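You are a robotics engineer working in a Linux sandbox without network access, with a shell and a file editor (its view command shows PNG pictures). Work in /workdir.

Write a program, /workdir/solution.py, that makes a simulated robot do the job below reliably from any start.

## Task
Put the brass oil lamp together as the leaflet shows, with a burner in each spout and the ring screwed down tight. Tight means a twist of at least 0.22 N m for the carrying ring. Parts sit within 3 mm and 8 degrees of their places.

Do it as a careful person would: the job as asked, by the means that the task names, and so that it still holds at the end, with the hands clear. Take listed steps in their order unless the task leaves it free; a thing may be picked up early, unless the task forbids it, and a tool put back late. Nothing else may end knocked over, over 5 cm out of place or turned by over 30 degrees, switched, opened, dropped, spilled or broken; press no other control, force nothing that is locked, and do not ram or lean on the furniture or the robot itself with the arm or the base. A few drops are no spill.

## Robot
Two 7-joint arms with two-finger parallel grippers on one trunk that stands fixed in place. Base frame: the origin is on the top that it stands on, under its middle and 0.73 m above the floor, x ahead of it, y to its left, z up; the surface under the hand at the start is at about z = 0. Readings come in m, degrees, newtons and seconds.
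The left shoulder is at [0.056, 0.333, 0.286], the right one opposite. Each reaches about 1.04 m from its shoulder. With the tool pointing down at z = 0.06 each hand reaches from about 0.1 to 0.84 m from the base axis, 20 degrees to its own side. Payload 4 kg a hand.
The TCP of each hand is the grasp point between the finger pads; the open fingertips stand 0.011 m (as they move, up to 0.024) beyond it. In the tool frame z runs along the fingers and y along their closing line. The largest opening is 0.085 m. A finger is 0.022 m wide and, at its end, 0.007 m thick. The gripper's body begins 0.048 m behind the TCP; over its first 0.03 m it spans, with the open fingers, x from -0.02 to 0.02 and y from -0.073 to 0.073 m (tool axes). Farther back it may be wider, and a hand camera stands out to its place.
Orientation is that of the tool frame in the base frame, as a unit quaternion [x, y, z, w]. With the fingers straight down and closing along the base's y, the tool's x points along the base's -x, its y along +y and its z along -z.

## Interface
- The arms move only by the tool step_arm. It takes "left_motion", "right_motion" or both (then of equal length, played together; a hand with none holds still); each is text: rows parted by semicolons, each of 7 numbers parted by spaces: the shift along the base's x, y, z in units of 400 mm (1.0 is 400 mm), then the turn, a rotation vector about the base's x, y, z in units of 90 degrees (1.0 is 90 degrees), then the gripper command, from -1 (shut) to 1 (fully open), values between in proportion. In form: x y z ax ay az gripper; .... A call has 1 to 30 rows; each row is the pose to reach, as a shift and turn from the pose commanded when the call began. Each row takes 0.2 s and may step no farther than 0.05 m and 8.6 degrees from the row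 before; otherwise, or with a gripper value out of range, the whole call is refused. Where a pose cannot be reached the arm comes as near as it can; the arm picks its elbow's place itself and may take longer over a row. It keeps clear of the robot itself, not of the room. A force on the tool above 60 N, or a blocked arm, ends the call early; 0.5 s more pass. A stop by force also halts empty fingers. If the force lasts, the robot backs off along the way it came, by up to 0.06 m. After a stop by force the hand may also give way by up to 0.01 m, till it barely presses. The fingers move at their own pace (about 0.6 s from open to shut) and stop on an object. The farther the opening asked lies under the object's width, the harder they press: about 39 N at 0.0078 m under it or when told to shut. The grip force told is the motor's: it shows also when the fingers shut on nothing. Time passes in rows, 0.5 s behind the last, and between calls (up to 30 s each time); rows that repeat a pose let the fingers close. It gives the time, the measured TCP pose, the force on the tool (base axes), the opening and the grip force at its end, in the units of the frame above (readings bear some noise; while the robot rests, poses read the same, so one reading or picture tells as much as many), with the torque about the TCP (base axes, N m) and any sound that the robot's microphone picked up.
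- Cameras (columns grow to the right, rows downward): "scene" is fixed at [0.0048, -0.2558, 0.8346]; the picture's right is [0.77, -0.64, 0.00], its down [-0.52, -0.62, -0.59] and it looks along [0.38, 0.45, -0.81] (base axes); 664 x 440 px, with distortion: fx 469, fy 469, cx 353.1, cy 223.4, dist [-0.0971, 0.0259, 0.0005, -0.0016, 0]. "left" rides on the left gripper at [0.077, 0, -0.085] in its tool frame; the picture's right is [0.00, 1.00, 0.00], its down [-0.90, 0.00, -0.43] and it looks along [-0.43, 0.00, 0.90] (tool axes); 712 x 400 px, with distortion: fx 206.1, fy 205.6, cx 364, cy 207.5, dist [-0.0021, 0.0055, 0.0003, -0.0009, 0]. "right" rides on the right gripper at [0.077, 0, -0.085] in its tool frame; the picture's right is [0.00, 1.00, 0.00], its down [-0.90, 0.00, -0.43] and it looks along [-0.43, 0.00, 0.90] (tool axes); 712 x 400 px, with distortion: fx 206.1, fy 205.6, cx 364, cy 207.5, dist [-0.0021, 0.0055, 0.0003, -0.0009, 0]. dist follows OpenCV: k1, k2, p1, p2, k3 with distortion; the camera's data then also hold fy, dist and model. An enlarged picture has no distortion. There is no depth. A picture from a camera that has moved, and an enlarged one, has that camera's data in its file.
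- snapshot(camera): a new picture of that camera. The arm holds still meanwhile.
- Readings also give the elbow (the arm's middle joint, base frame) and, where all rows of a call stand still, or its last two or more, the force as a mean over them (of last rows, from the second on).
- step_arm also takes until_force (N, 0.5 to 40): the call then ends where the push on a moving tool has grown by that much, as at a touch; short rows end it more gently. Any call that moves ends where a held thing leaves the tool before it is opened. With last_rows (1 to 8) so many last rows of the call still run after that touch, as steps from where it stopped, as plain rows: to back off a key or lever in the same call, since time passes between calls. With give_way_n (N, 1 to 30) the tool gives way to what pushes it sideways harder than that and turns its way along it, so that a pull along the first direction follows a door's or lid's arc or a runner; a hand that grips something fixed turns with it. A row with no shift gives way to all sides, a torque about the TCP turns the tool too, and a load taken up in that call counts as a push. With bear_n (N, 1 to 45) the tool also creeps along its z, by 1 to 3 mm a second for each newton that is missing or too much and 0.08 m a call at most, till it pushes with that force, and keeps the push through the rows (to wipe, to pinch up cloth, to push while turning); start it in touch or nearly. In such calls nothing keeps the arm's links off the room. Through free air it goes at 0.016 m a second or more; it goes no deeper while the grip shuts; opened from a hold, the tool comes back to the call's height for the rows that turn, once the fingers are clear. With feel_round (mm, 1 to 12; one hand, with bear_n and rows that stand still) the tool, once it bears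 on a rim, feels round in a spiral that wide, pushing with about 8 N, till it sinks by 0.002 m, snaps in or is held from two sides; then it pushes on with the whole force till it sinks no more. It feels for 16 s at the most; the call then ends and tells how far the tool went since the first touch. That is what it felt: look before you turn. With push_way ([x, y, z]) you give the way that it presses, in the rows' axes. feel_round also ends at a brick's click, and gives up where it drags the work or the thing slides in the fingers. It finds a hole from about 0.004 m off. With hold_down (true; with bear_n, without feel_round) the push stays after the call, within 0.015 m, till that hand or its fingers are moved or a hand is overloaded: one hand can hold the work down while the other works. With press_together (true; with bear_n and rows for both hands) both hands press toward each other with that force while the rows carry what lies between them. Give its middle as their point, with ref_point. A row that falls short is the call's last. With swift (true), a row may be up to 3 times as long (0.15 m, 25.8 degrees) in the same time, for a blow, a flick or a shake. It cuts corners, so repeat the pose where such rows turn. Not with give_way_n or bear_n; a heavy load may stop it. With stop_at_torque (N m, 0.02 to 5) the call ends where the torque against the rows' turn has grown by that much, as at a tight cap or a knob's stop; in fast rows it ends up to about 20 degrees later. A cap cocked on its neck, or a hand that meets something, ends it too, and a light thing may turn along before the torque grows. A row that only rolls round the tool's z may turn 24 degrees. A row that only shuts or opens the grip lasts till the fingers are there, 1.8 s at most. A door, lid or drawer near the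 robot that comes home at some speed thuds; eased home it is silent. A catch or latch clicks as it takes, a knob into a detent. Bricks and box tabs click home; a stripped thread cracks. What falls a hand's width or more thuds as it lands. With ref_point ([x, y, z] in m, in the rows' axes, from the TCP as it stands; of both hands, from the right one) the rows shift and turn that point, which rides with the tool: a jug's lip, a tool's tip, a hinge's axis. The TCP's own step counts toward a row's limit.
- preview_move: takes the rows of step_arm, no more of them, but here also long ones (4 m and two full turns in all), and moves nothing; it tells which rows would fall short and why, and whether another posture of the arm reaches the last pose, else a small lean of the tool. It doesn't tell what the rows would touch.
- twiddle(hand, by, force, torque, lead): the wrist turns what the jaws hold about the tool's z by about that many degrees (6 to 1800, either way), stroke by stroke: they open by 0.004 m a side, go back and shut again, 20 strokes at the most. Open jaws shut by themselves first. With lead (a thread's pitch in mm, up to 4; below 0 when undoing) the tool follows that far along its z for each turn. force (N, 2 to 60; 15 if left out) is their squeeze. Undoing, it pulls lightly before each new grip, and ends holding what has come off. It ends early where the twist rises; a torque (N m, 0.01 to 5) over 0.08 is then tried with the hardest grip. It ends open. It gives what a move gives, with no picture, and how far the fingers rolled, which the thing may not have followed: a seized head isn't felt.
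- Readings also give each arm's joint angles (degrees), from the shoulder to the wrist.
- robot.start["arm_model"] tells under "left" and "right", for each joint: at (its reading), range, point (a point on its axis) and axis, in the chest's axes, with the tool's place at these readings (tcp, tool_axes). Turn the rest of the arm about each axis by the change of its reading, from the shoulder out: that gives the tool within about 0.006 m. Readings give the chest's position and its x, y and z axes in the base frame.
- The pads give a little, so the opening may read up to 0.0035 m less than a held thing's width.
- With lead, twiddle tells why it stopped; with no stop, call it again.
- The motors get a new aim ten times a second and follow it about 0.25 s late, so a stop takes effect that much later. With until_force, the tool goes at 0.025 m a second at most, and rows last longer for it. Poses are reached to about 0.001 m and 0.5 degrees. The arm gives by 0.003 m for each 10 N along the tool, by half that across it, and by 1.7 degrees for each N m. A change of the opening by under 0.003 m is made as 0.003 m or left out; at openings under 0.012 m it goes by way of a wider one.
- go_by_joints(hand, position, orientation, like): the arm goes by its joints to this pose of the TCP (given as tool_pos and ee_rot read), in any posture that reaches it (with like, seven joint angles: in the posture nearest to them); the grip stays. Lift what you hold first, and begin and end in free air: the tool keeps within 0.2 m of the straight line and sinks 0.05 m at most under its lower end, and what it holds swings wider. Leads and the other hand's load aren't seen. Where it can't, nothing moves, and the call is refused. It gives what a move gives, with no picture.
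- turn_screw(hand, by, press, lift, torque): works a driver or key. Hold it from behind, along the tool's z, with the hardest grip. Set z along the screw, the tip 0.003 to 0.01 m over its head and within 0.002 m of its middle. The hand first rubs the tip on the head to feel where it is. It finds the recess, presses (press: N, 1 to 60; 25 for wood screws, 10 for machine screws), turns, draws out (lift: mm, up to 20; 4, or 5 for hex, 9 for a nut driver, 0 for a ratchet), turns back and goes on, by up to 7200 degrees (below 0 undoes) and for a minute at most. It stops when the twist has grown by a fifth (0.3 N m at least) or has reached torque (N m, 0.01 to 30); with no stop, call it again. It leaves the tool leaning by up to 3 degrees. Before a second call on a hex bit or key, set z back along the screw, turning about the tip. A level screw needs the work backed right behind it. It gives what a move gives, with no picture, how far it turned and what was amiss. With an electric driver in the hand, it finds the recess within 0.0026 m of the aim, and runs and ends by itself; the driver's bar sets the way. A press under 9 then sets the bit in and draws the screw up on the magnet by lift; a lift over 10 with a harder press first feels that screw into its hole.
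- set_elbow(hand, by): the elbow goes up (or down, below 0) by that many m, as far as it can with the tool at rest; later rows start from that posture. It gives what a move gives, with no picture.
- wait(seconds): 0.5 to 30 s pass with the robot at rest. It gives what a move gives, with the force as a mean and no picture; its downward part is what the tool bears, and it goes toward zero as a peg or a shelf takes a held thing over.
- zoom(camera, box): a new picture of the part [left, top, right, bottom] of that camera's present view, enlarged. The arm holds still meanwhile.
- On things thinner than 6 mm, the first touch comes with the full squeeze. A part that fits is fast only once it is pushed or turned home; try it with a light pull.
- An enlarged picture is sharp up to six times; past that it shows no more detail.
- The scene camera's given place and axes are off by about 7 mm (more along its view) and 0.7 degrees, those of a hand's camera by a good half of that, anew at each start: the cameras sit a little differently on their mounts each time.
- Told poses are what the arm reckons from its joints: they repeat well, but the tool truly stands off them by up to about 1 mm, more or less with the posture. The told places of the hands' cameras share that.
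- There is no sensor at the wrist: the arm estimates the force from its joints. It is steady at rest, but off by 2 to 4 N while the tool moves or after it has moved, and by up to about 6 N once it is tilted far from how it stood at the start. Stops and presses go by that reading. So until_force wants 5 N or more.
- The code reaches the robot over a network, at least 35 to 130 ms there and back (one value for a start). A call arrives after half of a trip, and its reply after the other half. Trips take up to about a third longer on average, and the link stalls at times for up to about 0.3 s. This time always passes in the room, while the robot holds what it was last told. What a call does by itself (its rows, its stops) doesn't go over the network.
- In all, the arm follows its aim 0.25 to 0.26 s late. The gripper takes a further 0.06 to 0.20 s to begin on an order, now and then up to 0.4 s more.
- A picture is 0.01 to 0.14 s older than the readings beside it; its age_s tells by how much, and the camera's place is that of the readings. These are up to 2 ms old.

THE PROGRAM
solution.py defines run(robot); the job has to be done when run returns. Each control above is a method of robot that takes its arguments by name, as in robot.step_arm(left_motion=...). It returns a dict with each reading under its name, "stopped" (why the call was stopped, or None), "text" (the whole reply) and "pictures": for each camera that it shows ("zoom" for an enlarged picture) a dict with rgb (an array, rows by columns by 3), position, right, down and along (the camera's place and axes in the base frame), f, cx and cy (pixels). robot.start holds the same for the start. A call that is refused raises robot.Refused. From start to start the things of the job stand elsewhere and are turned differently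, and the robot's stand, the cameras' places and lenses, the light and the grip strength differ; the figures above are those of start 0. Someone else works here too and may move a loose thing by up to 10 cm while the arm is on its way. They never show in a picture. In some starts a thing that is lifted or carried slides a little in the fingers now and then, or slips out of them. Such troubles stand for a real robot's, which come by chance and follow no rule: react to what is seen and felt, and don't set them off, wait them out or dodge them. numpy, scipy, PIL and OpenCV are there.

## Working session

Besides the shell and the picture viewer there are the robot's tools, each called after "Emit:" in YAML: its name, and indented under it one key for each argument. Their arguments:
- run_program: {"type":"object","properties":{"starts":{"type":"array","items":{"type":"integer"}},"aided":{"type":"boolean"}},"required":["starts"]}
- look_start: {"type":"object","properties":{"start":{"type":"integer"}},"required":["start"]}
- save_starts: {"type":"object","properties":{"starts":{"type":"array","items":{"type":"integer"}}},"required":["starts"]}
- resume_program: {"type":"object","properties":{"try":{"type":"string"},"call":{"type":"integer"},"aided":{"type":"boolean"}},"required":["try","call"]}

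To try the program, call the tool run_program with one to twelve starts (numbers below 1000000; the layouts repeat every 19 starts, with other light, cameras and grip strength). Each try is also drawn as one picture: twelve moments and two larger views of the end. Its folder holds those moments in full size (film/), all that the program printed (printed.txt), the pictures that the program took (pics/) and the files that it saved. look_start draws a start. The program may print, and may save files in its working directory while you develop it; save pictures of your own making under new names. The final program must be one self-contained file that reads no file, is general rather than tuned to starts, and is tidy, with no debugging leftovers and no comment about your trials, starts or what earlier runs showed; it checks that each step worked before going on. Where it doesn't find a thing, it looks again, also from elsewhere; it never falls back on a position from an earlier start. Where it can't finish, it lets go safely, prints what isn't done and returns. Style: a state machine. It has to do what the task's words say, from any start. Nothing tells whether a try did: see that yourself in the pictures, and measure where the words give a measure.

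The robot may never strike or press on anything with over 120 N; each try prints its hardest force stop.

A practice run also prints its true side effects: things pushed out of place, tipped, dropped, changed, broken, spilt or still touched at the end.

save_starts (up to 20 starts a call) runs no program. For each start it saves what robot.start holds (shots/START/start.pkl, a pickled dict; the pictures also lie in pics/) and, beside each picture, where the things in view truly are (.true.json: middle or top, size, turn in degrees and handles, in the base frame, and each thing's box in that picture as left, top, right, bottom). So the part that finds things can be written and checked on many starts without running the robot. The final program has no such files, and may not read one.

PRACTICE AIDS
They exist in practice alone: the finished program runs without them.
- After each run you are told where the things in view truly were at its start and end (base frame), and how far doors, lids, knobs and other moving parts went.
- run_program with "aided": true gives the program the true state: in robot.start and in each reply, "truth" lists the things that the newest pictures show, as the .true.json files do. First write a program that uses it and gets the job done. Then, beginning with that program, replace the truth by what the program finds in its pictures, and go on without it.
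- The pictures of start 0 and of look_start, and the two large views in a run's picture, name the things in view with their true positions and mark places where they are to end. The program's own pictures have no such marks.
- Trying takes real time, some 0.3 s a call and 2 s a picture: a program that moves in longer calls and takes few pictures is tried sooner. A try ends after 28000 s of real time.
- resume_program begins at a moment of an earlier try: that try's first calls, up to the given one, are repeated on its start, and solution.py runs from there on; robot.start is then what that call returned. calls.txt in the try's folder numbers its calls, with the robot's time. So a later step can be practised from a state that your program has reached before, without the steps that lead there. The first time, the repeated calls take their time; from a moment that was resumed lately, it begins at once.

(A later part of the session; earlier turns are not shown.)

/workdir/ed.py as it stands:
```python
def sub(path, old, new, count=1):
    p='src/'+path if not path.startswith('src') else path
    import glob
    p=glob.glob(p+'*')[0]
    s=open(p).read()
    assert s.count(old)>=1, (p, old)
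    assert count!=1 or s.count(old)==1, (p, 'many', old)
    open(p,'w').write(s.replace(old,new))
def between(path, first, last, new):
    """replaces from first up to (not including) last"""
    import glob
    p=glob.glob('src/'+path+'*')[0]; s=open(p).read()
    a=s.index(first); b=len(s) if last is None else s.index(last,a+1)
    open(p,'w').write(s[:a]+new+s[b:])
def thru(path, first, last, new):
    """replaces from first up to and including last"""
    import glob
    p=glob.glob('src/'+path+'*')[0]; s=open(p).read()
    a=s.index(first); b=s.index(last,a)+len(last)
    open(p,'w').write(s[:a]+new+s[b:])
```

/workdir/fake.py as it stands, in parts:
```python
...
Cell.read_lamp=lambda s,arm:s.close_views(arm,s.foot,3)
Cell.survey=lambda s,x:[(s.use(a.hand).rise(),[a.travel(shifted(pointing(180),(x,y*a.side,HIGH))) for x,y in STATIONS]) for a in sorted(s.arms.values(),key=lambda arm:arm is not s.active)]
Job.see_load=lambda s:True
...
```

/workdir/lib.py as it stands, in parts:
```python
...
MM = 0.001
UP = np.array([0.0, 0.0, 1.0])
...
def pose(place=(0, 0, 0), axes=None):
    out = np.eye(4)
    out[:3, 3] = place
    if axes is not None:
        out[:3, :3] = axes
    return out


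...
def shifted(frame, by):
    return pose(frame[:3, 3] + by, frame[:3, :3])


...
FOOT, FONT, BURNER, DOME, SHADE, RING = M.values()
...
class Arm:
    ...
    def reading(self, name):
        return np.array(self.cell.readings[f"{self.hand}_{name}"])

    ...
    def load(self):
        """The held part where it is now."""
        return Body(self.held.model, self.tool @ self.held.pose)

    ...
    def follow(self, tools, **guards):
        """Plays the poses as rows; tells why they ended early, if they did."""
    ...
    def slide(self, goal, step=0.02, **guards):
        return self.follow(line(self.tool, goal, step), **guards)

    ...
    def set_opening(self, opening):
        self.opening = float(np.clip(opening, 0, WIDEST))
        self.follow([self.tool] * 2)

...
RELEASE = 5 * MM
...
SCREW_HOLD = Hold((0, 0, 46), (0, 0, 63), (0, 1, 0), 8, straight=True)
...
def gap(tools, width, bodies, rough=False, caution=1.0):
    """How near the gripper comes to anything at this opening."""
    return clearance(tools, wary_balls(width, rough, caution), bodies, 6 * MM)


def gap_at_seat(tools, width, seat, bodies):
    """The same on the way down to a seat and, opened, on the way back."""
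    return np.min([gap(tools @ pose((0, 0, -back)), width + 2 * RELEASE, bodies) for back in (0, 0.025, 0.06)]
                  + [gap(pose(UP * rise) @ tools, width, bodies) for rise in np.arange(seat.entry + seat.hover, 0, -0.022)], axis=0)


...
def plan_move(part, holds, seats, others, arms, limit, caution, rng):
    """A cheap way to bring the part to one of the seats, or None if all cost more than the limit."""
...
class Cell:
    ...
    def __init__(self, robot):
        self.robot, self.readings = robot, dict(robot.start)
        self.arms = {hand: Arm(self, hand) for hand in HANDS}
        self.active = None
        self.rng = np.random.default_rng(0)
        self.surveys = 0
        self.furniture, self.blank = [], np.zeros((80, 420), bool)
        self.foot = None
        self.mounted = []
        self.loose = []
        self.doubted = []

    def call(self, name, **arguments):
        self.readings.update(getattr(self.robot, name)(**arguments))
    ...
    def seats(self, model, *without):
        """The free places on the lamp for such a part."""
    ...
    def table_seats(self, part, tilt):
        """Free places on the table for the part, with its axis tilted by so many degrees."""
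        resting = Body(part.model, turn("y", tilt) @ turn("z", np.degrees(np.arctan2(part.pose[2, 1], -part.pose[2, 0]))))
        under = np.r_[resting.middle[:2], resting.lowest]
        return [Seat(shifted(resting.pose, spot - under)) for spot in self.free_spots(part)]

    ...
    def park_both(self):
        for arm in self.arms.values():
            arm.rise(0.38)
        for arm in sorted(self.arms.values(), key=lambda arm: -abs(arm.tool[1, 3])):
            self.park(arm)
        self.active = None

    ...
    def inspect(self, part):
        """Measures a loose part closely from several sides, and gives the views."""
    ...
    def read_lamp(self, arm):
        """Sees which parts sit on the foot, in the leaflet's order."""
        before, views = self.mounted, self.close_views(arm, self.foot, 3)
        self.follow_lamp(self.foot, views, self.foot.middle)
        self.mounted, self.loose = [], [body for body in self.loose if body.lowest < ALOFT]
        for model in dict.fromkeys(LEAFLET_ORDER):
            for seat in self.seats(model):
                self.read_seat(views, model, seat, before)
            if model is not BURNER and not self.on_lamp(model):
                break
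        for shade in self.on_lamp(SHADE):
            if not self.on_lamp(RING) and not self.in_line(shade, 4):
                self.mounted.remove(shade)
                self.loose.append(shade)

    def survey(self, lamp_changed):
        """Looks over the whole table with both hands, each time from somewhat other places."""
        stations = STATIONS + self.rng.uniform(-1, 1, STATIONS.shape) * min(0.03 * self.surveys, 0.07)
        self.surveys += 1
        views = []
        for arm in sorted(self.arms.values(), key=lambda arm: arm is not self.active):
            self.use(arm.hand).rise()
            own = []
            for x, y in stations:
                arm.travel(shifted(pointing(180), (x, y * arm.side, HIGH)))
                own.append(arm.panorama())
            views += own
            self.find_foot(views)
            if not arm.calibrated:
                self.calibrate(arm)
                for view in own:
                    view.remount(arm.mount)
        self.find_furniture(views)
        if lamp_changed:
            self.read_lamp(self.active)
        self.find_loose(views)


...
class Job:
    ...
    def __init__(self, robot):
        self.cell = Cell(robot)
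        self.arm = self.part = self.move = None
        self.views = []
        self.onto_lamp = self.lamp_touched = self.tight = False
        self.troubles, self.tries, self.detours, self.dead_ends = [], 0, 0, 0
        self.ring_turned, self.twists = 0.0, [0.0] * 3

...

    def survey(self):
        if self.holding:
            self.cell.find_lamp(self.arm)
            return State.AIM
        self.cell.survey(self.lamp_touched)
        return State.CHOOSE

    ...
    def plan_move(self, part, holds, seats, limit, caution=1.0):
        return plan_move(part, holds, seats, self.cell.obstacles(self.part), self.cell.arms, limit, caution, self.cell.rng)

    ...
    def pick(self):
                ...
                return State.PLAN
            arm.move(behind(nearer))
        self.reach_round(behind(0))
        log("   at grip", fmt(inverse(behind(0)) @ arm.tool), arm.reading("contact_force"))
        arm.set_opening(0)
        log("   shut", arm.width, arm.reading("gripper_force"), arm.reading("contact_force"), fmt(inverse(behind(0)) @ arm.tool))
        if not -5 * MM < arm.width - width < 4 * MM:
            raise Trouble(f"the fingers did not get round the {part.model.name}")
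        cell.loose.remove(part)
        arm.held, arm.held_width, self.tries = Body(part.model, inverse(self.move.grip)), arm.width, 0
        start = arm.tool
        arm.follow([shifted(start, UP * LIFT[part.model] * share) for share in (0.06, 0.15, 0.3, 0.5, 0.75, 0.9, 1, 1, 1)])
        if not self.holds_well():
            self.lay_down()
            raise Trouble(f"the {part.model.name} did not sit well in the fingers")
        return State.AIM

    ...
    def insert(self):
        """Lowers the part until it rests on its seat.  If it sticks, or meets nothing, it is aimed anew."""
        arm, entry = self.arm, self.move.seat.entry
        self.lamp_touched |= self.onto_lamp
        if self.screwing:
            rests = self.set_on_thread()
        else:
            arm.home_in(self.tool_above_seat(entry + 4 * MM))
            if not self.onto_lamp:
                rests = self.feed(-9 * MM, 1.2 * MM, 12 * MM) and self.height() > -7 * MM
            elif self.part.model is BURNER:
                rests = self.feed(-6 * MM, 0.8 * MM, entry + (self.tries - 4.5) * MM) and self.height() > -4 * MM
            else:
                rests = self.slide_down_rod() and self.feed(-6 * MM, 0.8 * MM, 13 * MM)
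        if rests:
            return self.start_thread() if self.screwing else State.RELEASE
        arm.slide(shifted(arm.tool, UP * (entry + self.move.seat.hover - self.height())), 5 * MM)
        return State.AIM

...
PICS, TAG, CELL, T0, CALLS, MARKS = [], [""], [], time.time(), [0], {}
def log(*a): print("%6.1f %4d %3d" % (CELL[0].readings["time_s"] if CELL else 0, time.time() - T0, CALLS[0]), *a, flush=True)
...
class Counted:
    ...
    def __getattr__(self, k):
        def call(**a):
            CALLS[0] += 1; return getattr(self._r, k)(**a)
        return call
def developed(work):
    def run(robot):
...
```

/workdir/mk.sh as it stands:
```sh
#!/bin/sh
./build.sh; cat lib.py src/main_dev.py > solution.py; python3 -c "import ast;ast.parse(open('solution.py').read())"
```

```bash
cd /workdir && diff runs/042_start57/solution.py runs/043_start63/solution.py | grep -n "^[<>]" | cut -c1-170 | awk -F: '$1>95' | head -100; for r in 042_start57 042_start60 043_start68 045_start74; do echo $r; grep -B1 "lower -6.0" runs/$r/log.txt | grep -v "^--" | grep -A1 "stopped" | grep lower | cut -c1-120 | head -6; done
```

```text
96:<                 others = self.lamp() + [body for body in before if body.model is not model and body.model in self.unmounted()]
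97:<                 spins = np.arange(0, 360 / model.folds, 12) if model.folds else [0]
98:<                 rises = (0, 4 * MM) if model is RING else [0]
99:<                 guesses = [Body(model, shifted(seat.pose, UP * rise) @ turn("z", spin)) for rise in rises for spin in spins]
100:<                 body, agrees = best_fit(views, (known if model.folds else []) + guesses, 4 * MM, SEAT_SLACK, others, enough=0.75)
101:<                 log("   on lamp?", model.name, "%.2f %.2f" % (agrees, brass_share(views, body, others)), body.pose[:3, 3] * 1e3, "%.0f" % yaw_of(body.pose))
102:<                 if np.nanmean([agrees, brass_share(views, body, others)]) > 0.65:
103:<                     self.mounted.append(body)
105:>                 self.read_seat(views, model, seat, before)
107:< HOVER = 0.025
109:< MOST_TURNS, PITCH = 8, 1.25 * MM
111:> PITCH = 1.25 * MM
112:> FREE_TURN, MOST_TURN = 1380, 2900
114:<         self.ring_turned, self.idle_twists = 0.0, []
116:>         self.ring_turned, self.twists = 0.0, [0.0] * 3
118:<         yield [SCREW_HOLD] if part.model is RING else holds, cell.seats(part.model)
120:>         yield [SCREW_HOLD] if part.model is RING else holds, cell.seats(part.model, part)
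122:<         onward = [seat.pose for seat in cell.seats(part.model)]
124:>         onward = [seat.pose for seat in cell.seats(part.model, part)]
126:<             arm.travel(behind(STAND_OFF), [behind(0), shifted(behind(0), UP * LIFT)])
128:>             arm.travel(behind(STAND_OFF), [behind(0), shifted(behind(0), UP * LIFT[part.model])])
130:<         arm.follow([shifted(start, UP * LIFT * share) for share in (0.06, 0.15, 0.3, 0.5, 0.75, 0.9, 1, 1, 1)])
132:>         arm.follow([shifted(start, UP * LIFT[part.model] * share) for share in (0.06, 0.15, 0.3, 0.5, 0.75, 0.9, 1, 1, 1)])
134:<     def carry_to(self, seats, height):
135:<         """Carries the part to that height above the entry of the best seat that it can get to; tells whether it did."""
137:>     def hover_pose(self):
138:>         return self.tool_above_seat(self.move.seat.entry + self.move.seat.hover)
139:> 
140:>     def carry_to(self, seats):
141:>         """Carries the part above the best seat that it can get to; tells whether it did."""
143:<                     arm.travel(self.tool_above_seat(seat.entry + height), [self.tool_above_seat(0)])
145:>                     arm.travel(self.hover_pose(), [self.tool_above_seat(0)])
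147:<         if self.tries > 5 or not any(self.carry_to(seats, HOVER) for seats in self.open_seats()):
149:>         if self.tries > 5 or not any(self.carry_to(seats) for seats in self.open_seats()):
151:<         hover = self.tool_above_seat(seat.entry + HOVER)
153:>         hover = self.hover_pose()
155:<         length, angle = apart(hover, self.tool_above_seat(seat.entry + HOVER))
157:>         length, angle = apart(hover, self.hover_pose())
159:<         arm.slide(shifted(arm.tool, UP * (entry + HOVER - self.height())), 5 * MM)
161:>         arm.slide(shifted(arm.tool, UP * (entry + self.move.seat.hover - self.height())), 5 * MM)
163:<         self.move, self.ring_turned, self.idle_twists = None, 0.0, []
165:>         self.move, self.ring_turned = None, 0.0
167:<         self.ring_turned, self.idle_twists = 0.0, []
168:<         return State.SCREW
170:>         self.ring_turned = min(self.ring_turned, FREE_TURN)
171:>         return State.TIGHTEN
173:>     @property
174:>     def nearly_home(self):
175:>         return -20 < self.ring_turned - FREE_TURN < 200
176:> 
178:<         """One stroke, the first a short one.  Pressing on the ring keeps the foot from turning along."""
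179:<         arm = self.arm
180:<         if self.ring_turned > MOST_TURNS * 360:
182:>         """One quick stroke; the first is short, and the last ends before the ring is home.
183:> 
184:>         Pressing on the ring keeps the foot from turning along.
185:>         """
186:>         arm, free = self.arm, FREE_TURN - self.ring_turned
187:>         if self.ring_turned > MOST_TURN:
189:<         if self.turn_ring(np.clip(130 - arm.wrist, 30, 200 if self.ring_turned else 70), 7, bear_n=12, stop_at_torque=0.3):
191:>         if self.nearly_home:
192:>             return State.TIGHTEN
193:>         most = 70 if not self.ring_turned else free if 0 < free < 200 else 200
194:>         if self.turn_ring(min(max(130 - arm.wrist, 30), most), 7, bear_n=12, stop_at_torque=0.3):
196:<         self.idle_twists.append(arm.reading("ft_torque")[2])
198:>         self.twists.append(arm.reading("ft_torque")[2])
200:<         """Goes on in small steps and reads the twist at rest after each."""
201:<         arm, twists = self.arm, [0.0]
202:<         if arm.wrist > 100:
203:<             self.regrip_ring()
204:<         idle = np.clip(np.median(self.idle_twists or [0]), -0.1, 0.15)
205:<         arm.follow([arm.tool] * 8, bear_n=20)
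206:<         while len(twists) < 10 or (max(twists[-2:]) > 0.12 and len(twists) < 25):
207:<             if self.turn_ring(3, 2):
209:>         """Goes on in small steps and reads the twist at rest after each.  A ring that comes home at speed shakes the burners out."""
210:>         arm, twists = self.arm, []
211:>         arm.follow([arm.tool] * 8, bear_n=19)
212:>         while arm.wrist < 160:
213:>             if self.turn_ring(3, 2) not in (None, FELL_SHORT):
215:<             twists.append(arm.reading("ft_torque")[2] - idle)
216:<             if min(twists[-2:]) > TWIST:
218:>             twists.append(arm.reading("ft_torque")[2])
219:>             rise = np.subtract(twists[-2:], np.median((self.twists + twists[:-5])[-25:]))
220:>             log("      rise", rise)
221:>             if len(twists) > 1 and min(rise) > TWIST:
223:>             if len(twists) > 8 and max(rise) < 0.15 and not self.nearly_home:
224:>                 break
225:>         self.twists += twists[:-5]
227:<         self.carry_to([seat for tilt in (tilt_of(self.part.pose), 0) for seat in self.cell.table_seats(self.part, tilt)], 0.04)
229:>         seats = [seat for tilt in (tilt_of(self.part.pose), 0) for seat in self.cell.table_seats(self.part, tilt)]
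230:>         self.carry_to([replace(seat, hover=0.04) for seat in seats])
232:< WATCH = {}
233:< def watch(cell):
234:<     plain = cell.call
235:<     def call(name, **a):
236:<         r = plain(name, **a)
237:<         if TAG[0] in ("SCREW", "TIGHTEN", "UNDO", "TAKE_RING") and name == "step_arm":
238:<             t = [b for b in r.get("truth") or [] if "wick" in b["name"]]
239:<             now = [(b["yaw"], b["tilt"]) for b in t]
240:<             text = r["text"]
042_start57
 179.5  261  98    lower -6.0 -> -0.3 [ 0.24 -0.22] [-0.7 -2.3 -2.6] [ 0.09 -0.06 -0.02]
 259.7  350 140    lower -6.0 -> -0.9 [0.34 0.07] [0.2 1.2 3.3] [-0.31  0.1  -0.09]
 339.4  430 184    lower -6.0 -> -2.0 [ 0.46 -1.01] [ 1.  -1.4  2.1] [0.06 0.27 0.03]
 423.0  517 227    lower -6.0 -> -1.5 [-0.05 -0.  ] [ 2.4 -1.3  2.2] [0.12 0.53 0.01]
 500.1  602 271    lower -6.0 -> -0.0 [-0.22 -0.39] [ 0.9 -0.3 -0.1] [-0.01  0.22  0.05]
 579.8  688 312    lower -6.0 -> -0.1 [-0.33 -0.14] [-1.1 -1.1  1.1] [-0.06 -0.13 -0.11]
042_start60
 181.8  231 103    lower -6.0 -> -0.9 [-0.78  0.65] [ 1.2 -1.6 -1.6] [-0.05  0.1   0.07]
 272.2  344 149    lower -6.0 -> -1.0 [ 0.95 -0.49] [-1.2 -2.6 -0.8] [-0.29  0.24  0.05]
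 354.8  428 193    lower -6.0 -> -1.1 [-0.28  0.07] [-0.5  2.1  0.6] [0.05 0.01 0.39]
 428.9  505 234    lower -6.0 -> -1.1 [0.69 0.26] [ 0.1 -0.7  2.5] [-0.01  0.11  0.19]
 513.6  590 278    lower -6.0 -> 1.1 [ 0.36 -0.08] [-1.4 -1.8 -0.1] [ 0.23  0.   -0.02]
 589.3  681 318    lower -6.0 -> -0.1 [-0.05  0.04] [-1.6 -1.1  0. ] [-0.17  0.16  0.11]
043_start68
 230.3  259 135    lower -6.0 -> 0.5 [-0.2   0.03] [-0.3 -0.5 -3.1] [-0.03  0.08 -0.05]
 309.7  346 178    lower -6.0 -> 1.1 [-0.13 -1.61] [-1.3  0.   2. ] [-0.15 -0.29 -0.45]
 377.2  410 217    lower -6.0 -> 5.5 [-0.28 -0.47] [ 1.2 -0.5  1. ] [ 0.09  0.23 -0.01]
 460.7  467 258    lower -6.0 -> 4.4 [-0.47  0.07] [ 0.2 -0.5  3.2] [0.01 0.12 0.03]
 532.0  520 299    lower -6.0 -> 4.0 [-0.36 -0.05] [2.7 1.3 2. ] [-0.11  0.49  0.01]
 612.5  595 344    lower -6.0 -> 0.9 [-0.11  0.03] [ 0.6 -0.3  0.5] [ 0.08  0.22 -0.03]
045_start74
 171.1  200 105    lower -6.0 -> 8.7 [0.8  0.52] [-0.5  0.7 -2.2] [-0.05 -0.18  0.15]
 266.0  292 151    lower -6.0 -> 3.5 [-0.45 -0.8 ] [-1.7  1.5  2.1] [ 0.21 -0.05  0.65]
 344.0  377 193    lower -6.0 -> 0.4 [ 0.92 -0.26] [ 0.2 -0.9  1.2] [0.19 0.17 0.05]
 437.6  484 243    lower -6.0 -> 4.9 [0.35 0.33] [-1.8 -0.8  2.3] [0.31 0.07 0.25]
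 541.1  598 315    lower -6.0 -> -0.7 [0.19 0.79] [0.7 0.1 2.4] [-0.08 -0.03  0.17]
 635.4  694 365    lower -6.0 -> 0.2 [0.31 0.29] [ 1.1 -0.1  1.7] [ 0.1   0.04 -0.03]
```

```bash
cd /workdir && export PYTHONPATH=$PYTHONPATH:/workdir && python - <<'EOF'
from ed import *
sub('m5','''    return np.min([gap(tools @ pose((0, 0, -back)), width + 2 * RELEASE, bodies) for back in (0, 0.025, 0.06)]
                  + [gap(pose(UP * rise) @ tools, width, bodies) for rise in np.arange(seat.entry + seat.hover, 0, -0.022)], axis=0)
''','''    rises = [*np.arange(seat.entry + seat.hover, 0, -0.022), 0]
    return np.min([gap(tools @ pose((0, 0, -back)), width + 2 * RELEASE, bodies) for back in (0, 0.025, 0.06)]
                  + [gap(pose(UP * rise) @ tools, width, bodies) for rise in rises], axis=0)
''')
# only kinds of part that a hand has held can be on the lamp
sub('m6','''        self.doubted = []
''','''        self.doubted = []
        self.handled = set()
''')
sub('m6','''        """Sees which parts sit on the foot, in the leaflet's order."""
''','''        """Sees which of the kinds of part that have been handled sit on the foot, in the leaflet's order."""
''')
sub('m6','''            for seat in self.seats(model):
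                self.read_seat''','''            for seat in self.seats(model) if model in self.handled else []:
                self.read_seat''')
sub('m6','''    def survey(self, lamp_changed):''','''    def survey(self):''')
sub('m6','''        if lamp_changed:
''','''        if self.handled:
''')
sub('m7','self.cell.survey(self.lamp_touched)','self.cell.survey()')
sub('m7','self.onto_lamp = self.lamp_touched = self.tight = False','self.onto_lamp = self.tight = False')
sub('m7','''        self.lamp_touched |= self.onto_lamp
''','')
sub('m7','''        cell.loose.remove(part)
        arm.held''','''        cell.loose.remove(part)
        cell.handled.add(part.model)
        arm.held''')
sub('m9','''            CALLS[0] += 1; return getattr(self._r, k)(**a)
        return call
''','''            CALLS[0] += 1; r = getattr(self._r, k)(**a)
            if k == "step_arm" and r.get("truth"): jolts(r["truth"])
            return r
        return call
SEEN = {}
def jolts(truth):
    import inspect as I
    font = [b for b in truth if b["name"] == "lamp font" and abs(b["centre"][2] - 0.123) < 0.002]
    if not font: return
    now = [(np.array(b["centre"]), b["yaw"] - font[0]["yaw"], b["tilt"], b["name"]) for b in truth if b["name"] in ("wick burner", "shade holder")]
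    held = CELL[0].active.load.middle if CELL and CELL[0].active and CELL[0].active.held else np.zeros(3)
    worst = 0
    for c, yaw, tilt, name in SEEN.get("on", []):
        same = [b for b in now if b[3] == name]
        if len(same) < SEEN["n"].get(name, 0) or not same: continue
        b = min(same, key=lambda b: np.linalg.norm(b[0] - c))
        worst = max(worst, 999 if np.linalg.norm(b[0] - c) > 0.02 else abs((b[1] - yaw + 180) % 360 - 180) + abs(b[2] - tilt))
    SEEN["n"] = {name: sum(b[3] == name for b in now) for name in ("wick burner", "shade holder")}
    SEEN["on"] = [b for b in now if abs(b[0][2] - (0.141 if "wick" in b[3] else 0.21)) < 0.0015 and b[2] < 3 and np.linalg.norm(b[0] - held) > 0.02
                  and np.linalg.norm((b[0] - font[0]["centre"])[:2]) < 0.07]
    if worst >= 2: log("      JOLT %.0f" % worst, TAG[0], "/".join(f.function for f in I.stack()[4:7]))
''')
EOF
sed -i 's/Cell.survey=lambda s,x:/Cell.survey=lambda s:/' fake.py
grep -n "^class Model" -A12 src/m1_geometry.py | head -20
cat > src/main_exp.py <<'EOF'

@developed
def run(job, state):
    cell = job.cell
    cell.park_both(); cell.survey()
    job.part = next(b for b in cell.loose if b.model is RING); job.views = cell.inspect(job.part)
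    job.move = job.plan_move(job.part, [SCREW_HOLD], cell.table_seats(job.part, 0), 40)
    job.pick(); arm = job.arm
    arm.slide(shifted(arm.tool, -UP * 0.04), 2 * MM, until_force=7); arm.held = None
    for o in (0, 4, 5, 6, 6.5, 7, 7.5, 8, 8.5, 9, 7, 6):
        arm.set_opening(0.02); arm.set_opening(o * MM); f = float(arm.reading("gripper_force")); w = arm.width
        arm.follow([arm.tool] * 4)
        print(o, f, w, float(arm.reading("gripper_force")), arm.width, file=sys.__stdout__)
EOF
./mk.sh; cat lib.py src/main_exp.py > solution.py; python -c "import solution"
```

```text
237:class Model:
238-    """A rigid thing made of solids.  folds: how often it repeats about its z (0: it is round)."""
239-
240-    def __init__(self, name, solids, folds=1, gap=0.8 * MM, stuff="brass", stands=False, beside=None):
241-        self.name, self.solids, self.folds, self.stuff, self.stands = name, solids, folds, stuff, stands
242-        self.beside = beside
243-        edges = np.concatenate([solid.edges(gap) for solid in solids if solid.seen])
244-        self.edges = edges[self.distance(edges[:, 0]) > -0.3 * MM]
245-        skin = np.concatenate([solid.skin(2 * gap) for solid in solids if solid.seen])
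246-        skin = skin[self.distance(skin) > -0.3 * MM]
247-        self.sparse = skin[thinned(skin, 5 * gap)]
248-        corners = np.concatenate([piece for solid in solids for piece in solid.pieces()])
249-        self.middle = (corners.min(0) + corners.max(0)) / 2
```

Emit:
run_program:
  starts: [54,73]
  aided: true

```text
start 54: the program ran to its end; ended at 159 s after 98 calls; force stops 0; side effects: none; picture: runs/046_start54/film.png
truly, at the start (base frame, m): lamp foot middle [0.329, -0.112, 0.111], turned 14.0 degrees; lamp font middle [0.241, 0.092, 0.039], turned -139.0 degrees; wick burner middle [0.33, -0.22, 0.017], turned 129.0 degrees; wick burner middle [0.152, -0.261, 0.017], turned -28.0 degrees; wick burner middle [0.29, -0.258, 0.023], turned -90.0 degrees; wick burner middle [0.287, -0.469, 0.017], turned 66.0 degrees; font dome middle [0.4, 0.141, 0.036], turned 52.0 degrees; shade holder middle [0.371, -0.329, 0.04], turned 51.0 degrees; carrying ring middle [0.265, -0.36, 0.047], turned 0.0 degrees; lamp leaflet middle [0.556, -0.1, 0.133], turned -90.0 degrees; burner board middle [0.335, -0.31, 0.013], turned -90.0 degrees; pegged board middle [0.335, 0.11, 0.013], turned -90.0 degrees
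truly, at the end (base frame, m): lamp foot middle [0.329, -0.112, 0.111], turned 14.0 degrees; lamp font middle [0.241, 0.092, 0.039], turned -139.0 degrees; wick burner middle [0.33, -0.22, 0.017], turned 129.0 degrees; wick burner middle [0.152, -0.261, 0.017], turned -28.0 degrees; wick burner middle [0.29, -0.258, 0.023], turned -90.0 degrees; wick burner middle [0.287, -0.469, 0.017], turned 66.0 degrees; font dome middle [0.4, 0.141, 0.036], turned 52.0 degrees; shade holder middle [0.371, -0.329, 0.04], turned 51.0 degrees; carrying ring middle [0.265, -0.36, 0.047], turned 0.0 degrees; burner board middle [0.335, -0.31, 0.013], turned -90.0 degrees
0 30.6 0.0 30.1 0.0
4 0.0 0.004 0.1 0.004
5 0.1 0.004 0.1 0.004
6 0.0 0.0061 0.1 0.0061
6.5 0.1 0.0061 0.1 0.0061
7 0.1 0.0064 0.0 0.0064
7.5 0.0 0.0067 0.1 0.0067
8 0.1 0.0077 0.0 0.0077
8.5 0.0 0.0091 0.0 0.0091
9 0.0 0.0083 0.0 0.0083
7 0.0 0.0072 0.0 0.0072
6 0.1 0.0064 0.0 0.0064
end t=158 mounted=0 tight=False troubles=[]

start 73: the program ran to its end; ended at 166 s after 100 calls; force stops 0; side effects: none; picture: runs/046_start73/film.png
truly, at the start (base frame, m): lamp foot middle [0.329, -0.112, 0.111], turned 14.0 degrees; lamp font middle [0.241, 0.092, 0.039], turned -139.0 degrees; wick burner middle [0.33, -0.22, 0.017], turned 129.0 degrees; wick burner middle [0.152, -0.261, 0.017], turned -28.0 degrees; wick burner middle [0.29, -0.258, 0.023], turned -90.0 degrees; wick burner middle [0.287, -0.469, 0.017], turned 66.0 degrees; font dome middle [0.4, 0.141, 0.036], turned 52.0 degrees; shade holder middle [0.371, -0.329, 0.04], turned 51.0 degrees; carrying ring middle [0.265, -0.36, 0.047], turned 0.0 degrees; lamp leaflet middle [0.556, -0.1, 0.133], turned -90.0 degrees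; burner board middle [0.335, -0.31, 0.013], turned -90.0 degrees; pegged board middle [0.335, 0.11, 0.013], turned -90.0 degrees
truly, at the end (base frame, m): lamp foot middle [0.329, -0.112, 0.111], turned 14.0 degrees; lamp font middle [0.241, 0.092, 0.039], turned -139.0 degrees; wick burner middle [0.33, -0.22, 0.017], turned 129.0 degrees; wick burner middle [0.152, -0.261, 0.017], turned -28.0 degrees; wick burner middle [0.29, -0.258, 0.023], turned -90.0 degrees; wick burner middle [0.287, -0.469, 0.017], turned 66.0 degrees; font dome middle [0.4, 0.141, 0.036], turned 52.0 degrees; shade holder middle [0.371, -0.329, 0.04], turned 51.0 degrees; carrying ring middle [0.265, -0.36, 0.047], turned 0.0 degrees; burner board middle [0.335, -0.31, 0.013], turned -90.0 degrees; lamp leaflet middle [0.556, -0.1, 0.133], turned -90.0 degrees
0 23.9 0.0 24.3 0.0
4 0.0 0.004 0.1 0.004
5 0.1 0.0061 0.0 0.0061
6 0.0 0.0057 0.1 0.0057
6.5 0.0 0.0057 0.1 0.0057
7 0.1 0.0071 0.1 0.0071
7.5 0.1 0.0067 0.1 0.0067
8 0.0 0.0076 0.1 0.0076
8.5 0.0 0.0092 0.1 0.0092
9 0.0 0.0088 0.0 0.0088
7 0.2 0.0076 0.0 0.0076
6 0.1 0.0057 0.1 0.0057
end t=165 mounted=0 tight=False troubles=[]
```

```bash
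cd /workdir; ls; wc -l src/*.py; cat mk.sh; grep -n "def grip_ring" -A60 src/m7_job.py
```

```text
build.sh
bundle.py
dev.py
ed.py
fake.py
ikfit.py
lg
lib.py
lib_old.py
mk.sh
mont.py
p1.py
p2.py
p3.py
p4.py
p5.py
p6.py
pics
rect.py
runs
shapefit.py
shots
solution.py
src
src_030
src_033
src_034
src_037
src_038
src_039
src_040
src_043
start0
t1.py
t10.py
t11.py
t12.py
t13.py
t14.py
t2.py
t3.py
t4.py
t5.py
t6.py
t7.py
t8.py
t9.py
tab.py
tplan.py
tr.py
tsearch.py
vw.py
    23 src/e1.py
    27 src/e2.py
    14 src/e3.py
    35 src/e4.py
    18 src/e5.py
    29 src/e6.py
    36 src/e7.py
    25 src/e8.py
    31 src/e9.py
   101 src/exp_base.py
   289 src/m1_geometry.py
    66 src/m2_models.py
   405 src/m3_vision.py
   567 src/m4_arms.py
   221 src/m5_grips.py
   301 src/m6_cell.py
   529 src/m7_job.py
    83 src/m9_dev.py
     4 src/main_dev.py
    13 src/main_exp.py
    45 src/main_jolt.py
    27 src/main_watch.py
    21 src/x1.py
    20 src/x2.py
    35 src/x3.py
    28 src/x4.py
    15 src/x5.py
    37 src/x6.py
  3045 total
#!/bin/sh
./build.sh; cat lib.py src/main_dev.py > solution.py; python3 -c "import ast;ast.parse(open('solution.py').read())"
397:    def grip_ring(self):
398-        self.arm.set_opening(0)
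399-        log("   regrip", self.arm.reading("contact_force"))
400-        if abs(self.arm.width - SCREW_HOLD.width * MM) > 3 * MM:
401-            raise Trouble("the fingers did not get round the ring")
402-
403-    def regrip_ring(self):
404-        """Takes the ring anew, squarely; half a turn farther back if the wrist allows."""
405-        arm = self.arm
406-        arm.set_opening(RING_OPENING)
407-        if arm.wrist > 20:
408-            arm.follow([arm.tool @ turn("z", -angle) for angle in np.linspace(20, 180, 9)])
409-        grip = min(self.ring_grips(), key=lambda grip: apart(grip, arm.tool)[1])
410-        arm.slide(grip)
411-        arm.move(grip)
412-        log("   before", self.arm.reading("contact_force"))
413-        self.grip_ring()
414-
415-    def turn_ring(self, by, step, **guards):
416-        """Turns the ring clockwise about its axis."""
417-        arm, start, (ring,) = self.arm, self.arm.tool, self.cell.on_lamp(RING)
418-        axis = pose(ring.pose[:3, 3])
419-        angles = np.linspace(0, by, int(by / step) + 2)[1:]
420-        stopped = arm.follow([*axis @ turns("z", -angles) @ inverse(axis) @ start], **guards)
421-        turned = (yaw_of(start) - yaw_of(arm.tool) + 30) % 360 - 30
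422-        self.ring_turned += turned
423-        sunk = min(PITCH * turned / 360, self.cell.height_over_seat(ring))
424-        ring.pose = shifted(ring.pose, -UP * sunk) @ turn("z", -turned)
425-        log("   turned %.0f  total %.0f z %.1f wrist %.0f" % (turned, self.ring_turned, arm.tool[2, 3] * 1e3, arm.wrist), arm.reading("contact_force"), arm.reading("ft_torque"), arm.width)
426-        return stopped
427-
428-    @property
429-    def nearly_home(self):
430-        return -20 < self.ring_turned - FREE_TURN < 200
431-
432-    def screw(self):
433-        """One quick stroke; the first is short, and the last ends before the ring is home.
434-
435-        Pressing on the ring keeps the foot from turning along.
436-        """
437-        arm, free = self.arm, FREE_TURN - self.ring_turned
438-        if self.ring_turned > MOST_TURN:
439-            raise Trouble("the ring does not draw down")
440-        if self.ring_turned or arm.wrist > 60:
441-            self.regrip_ring()
442-        if self.nearly_home:
443-            return State.TIGHTEN
444-        most = 70 if not self.ring_turned else free if 0 < free < 200 else 200
445-        if self.turn_ring(min(max(130 - arm.wrist, 30), most), 7, bear_n=12, stop_at_torque=0.3):
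446-            return State.TIGHTEN
447-        self.twists.append(arm.reading("ft_torque")[2])
448-        return State.SCREW
449-
450-    def tighten(self):
451-        """Goes on in small steps and reads the twist at rest after each.  A ring that comes home at speed shakes the burners out."""
452-        arm, twists = self.arm, []
453-        arm.follow([arm.tool] * 8, bear_n=19)
454-        while arm.wrist < 160:
455-            if self.turn_ring(3, 2) not in (None, FELL_SHORT):
456-                raise Trouble("the ring cannot be turned any farther")
457-            twists.append(arm.reading("ft_torque")[2])
```

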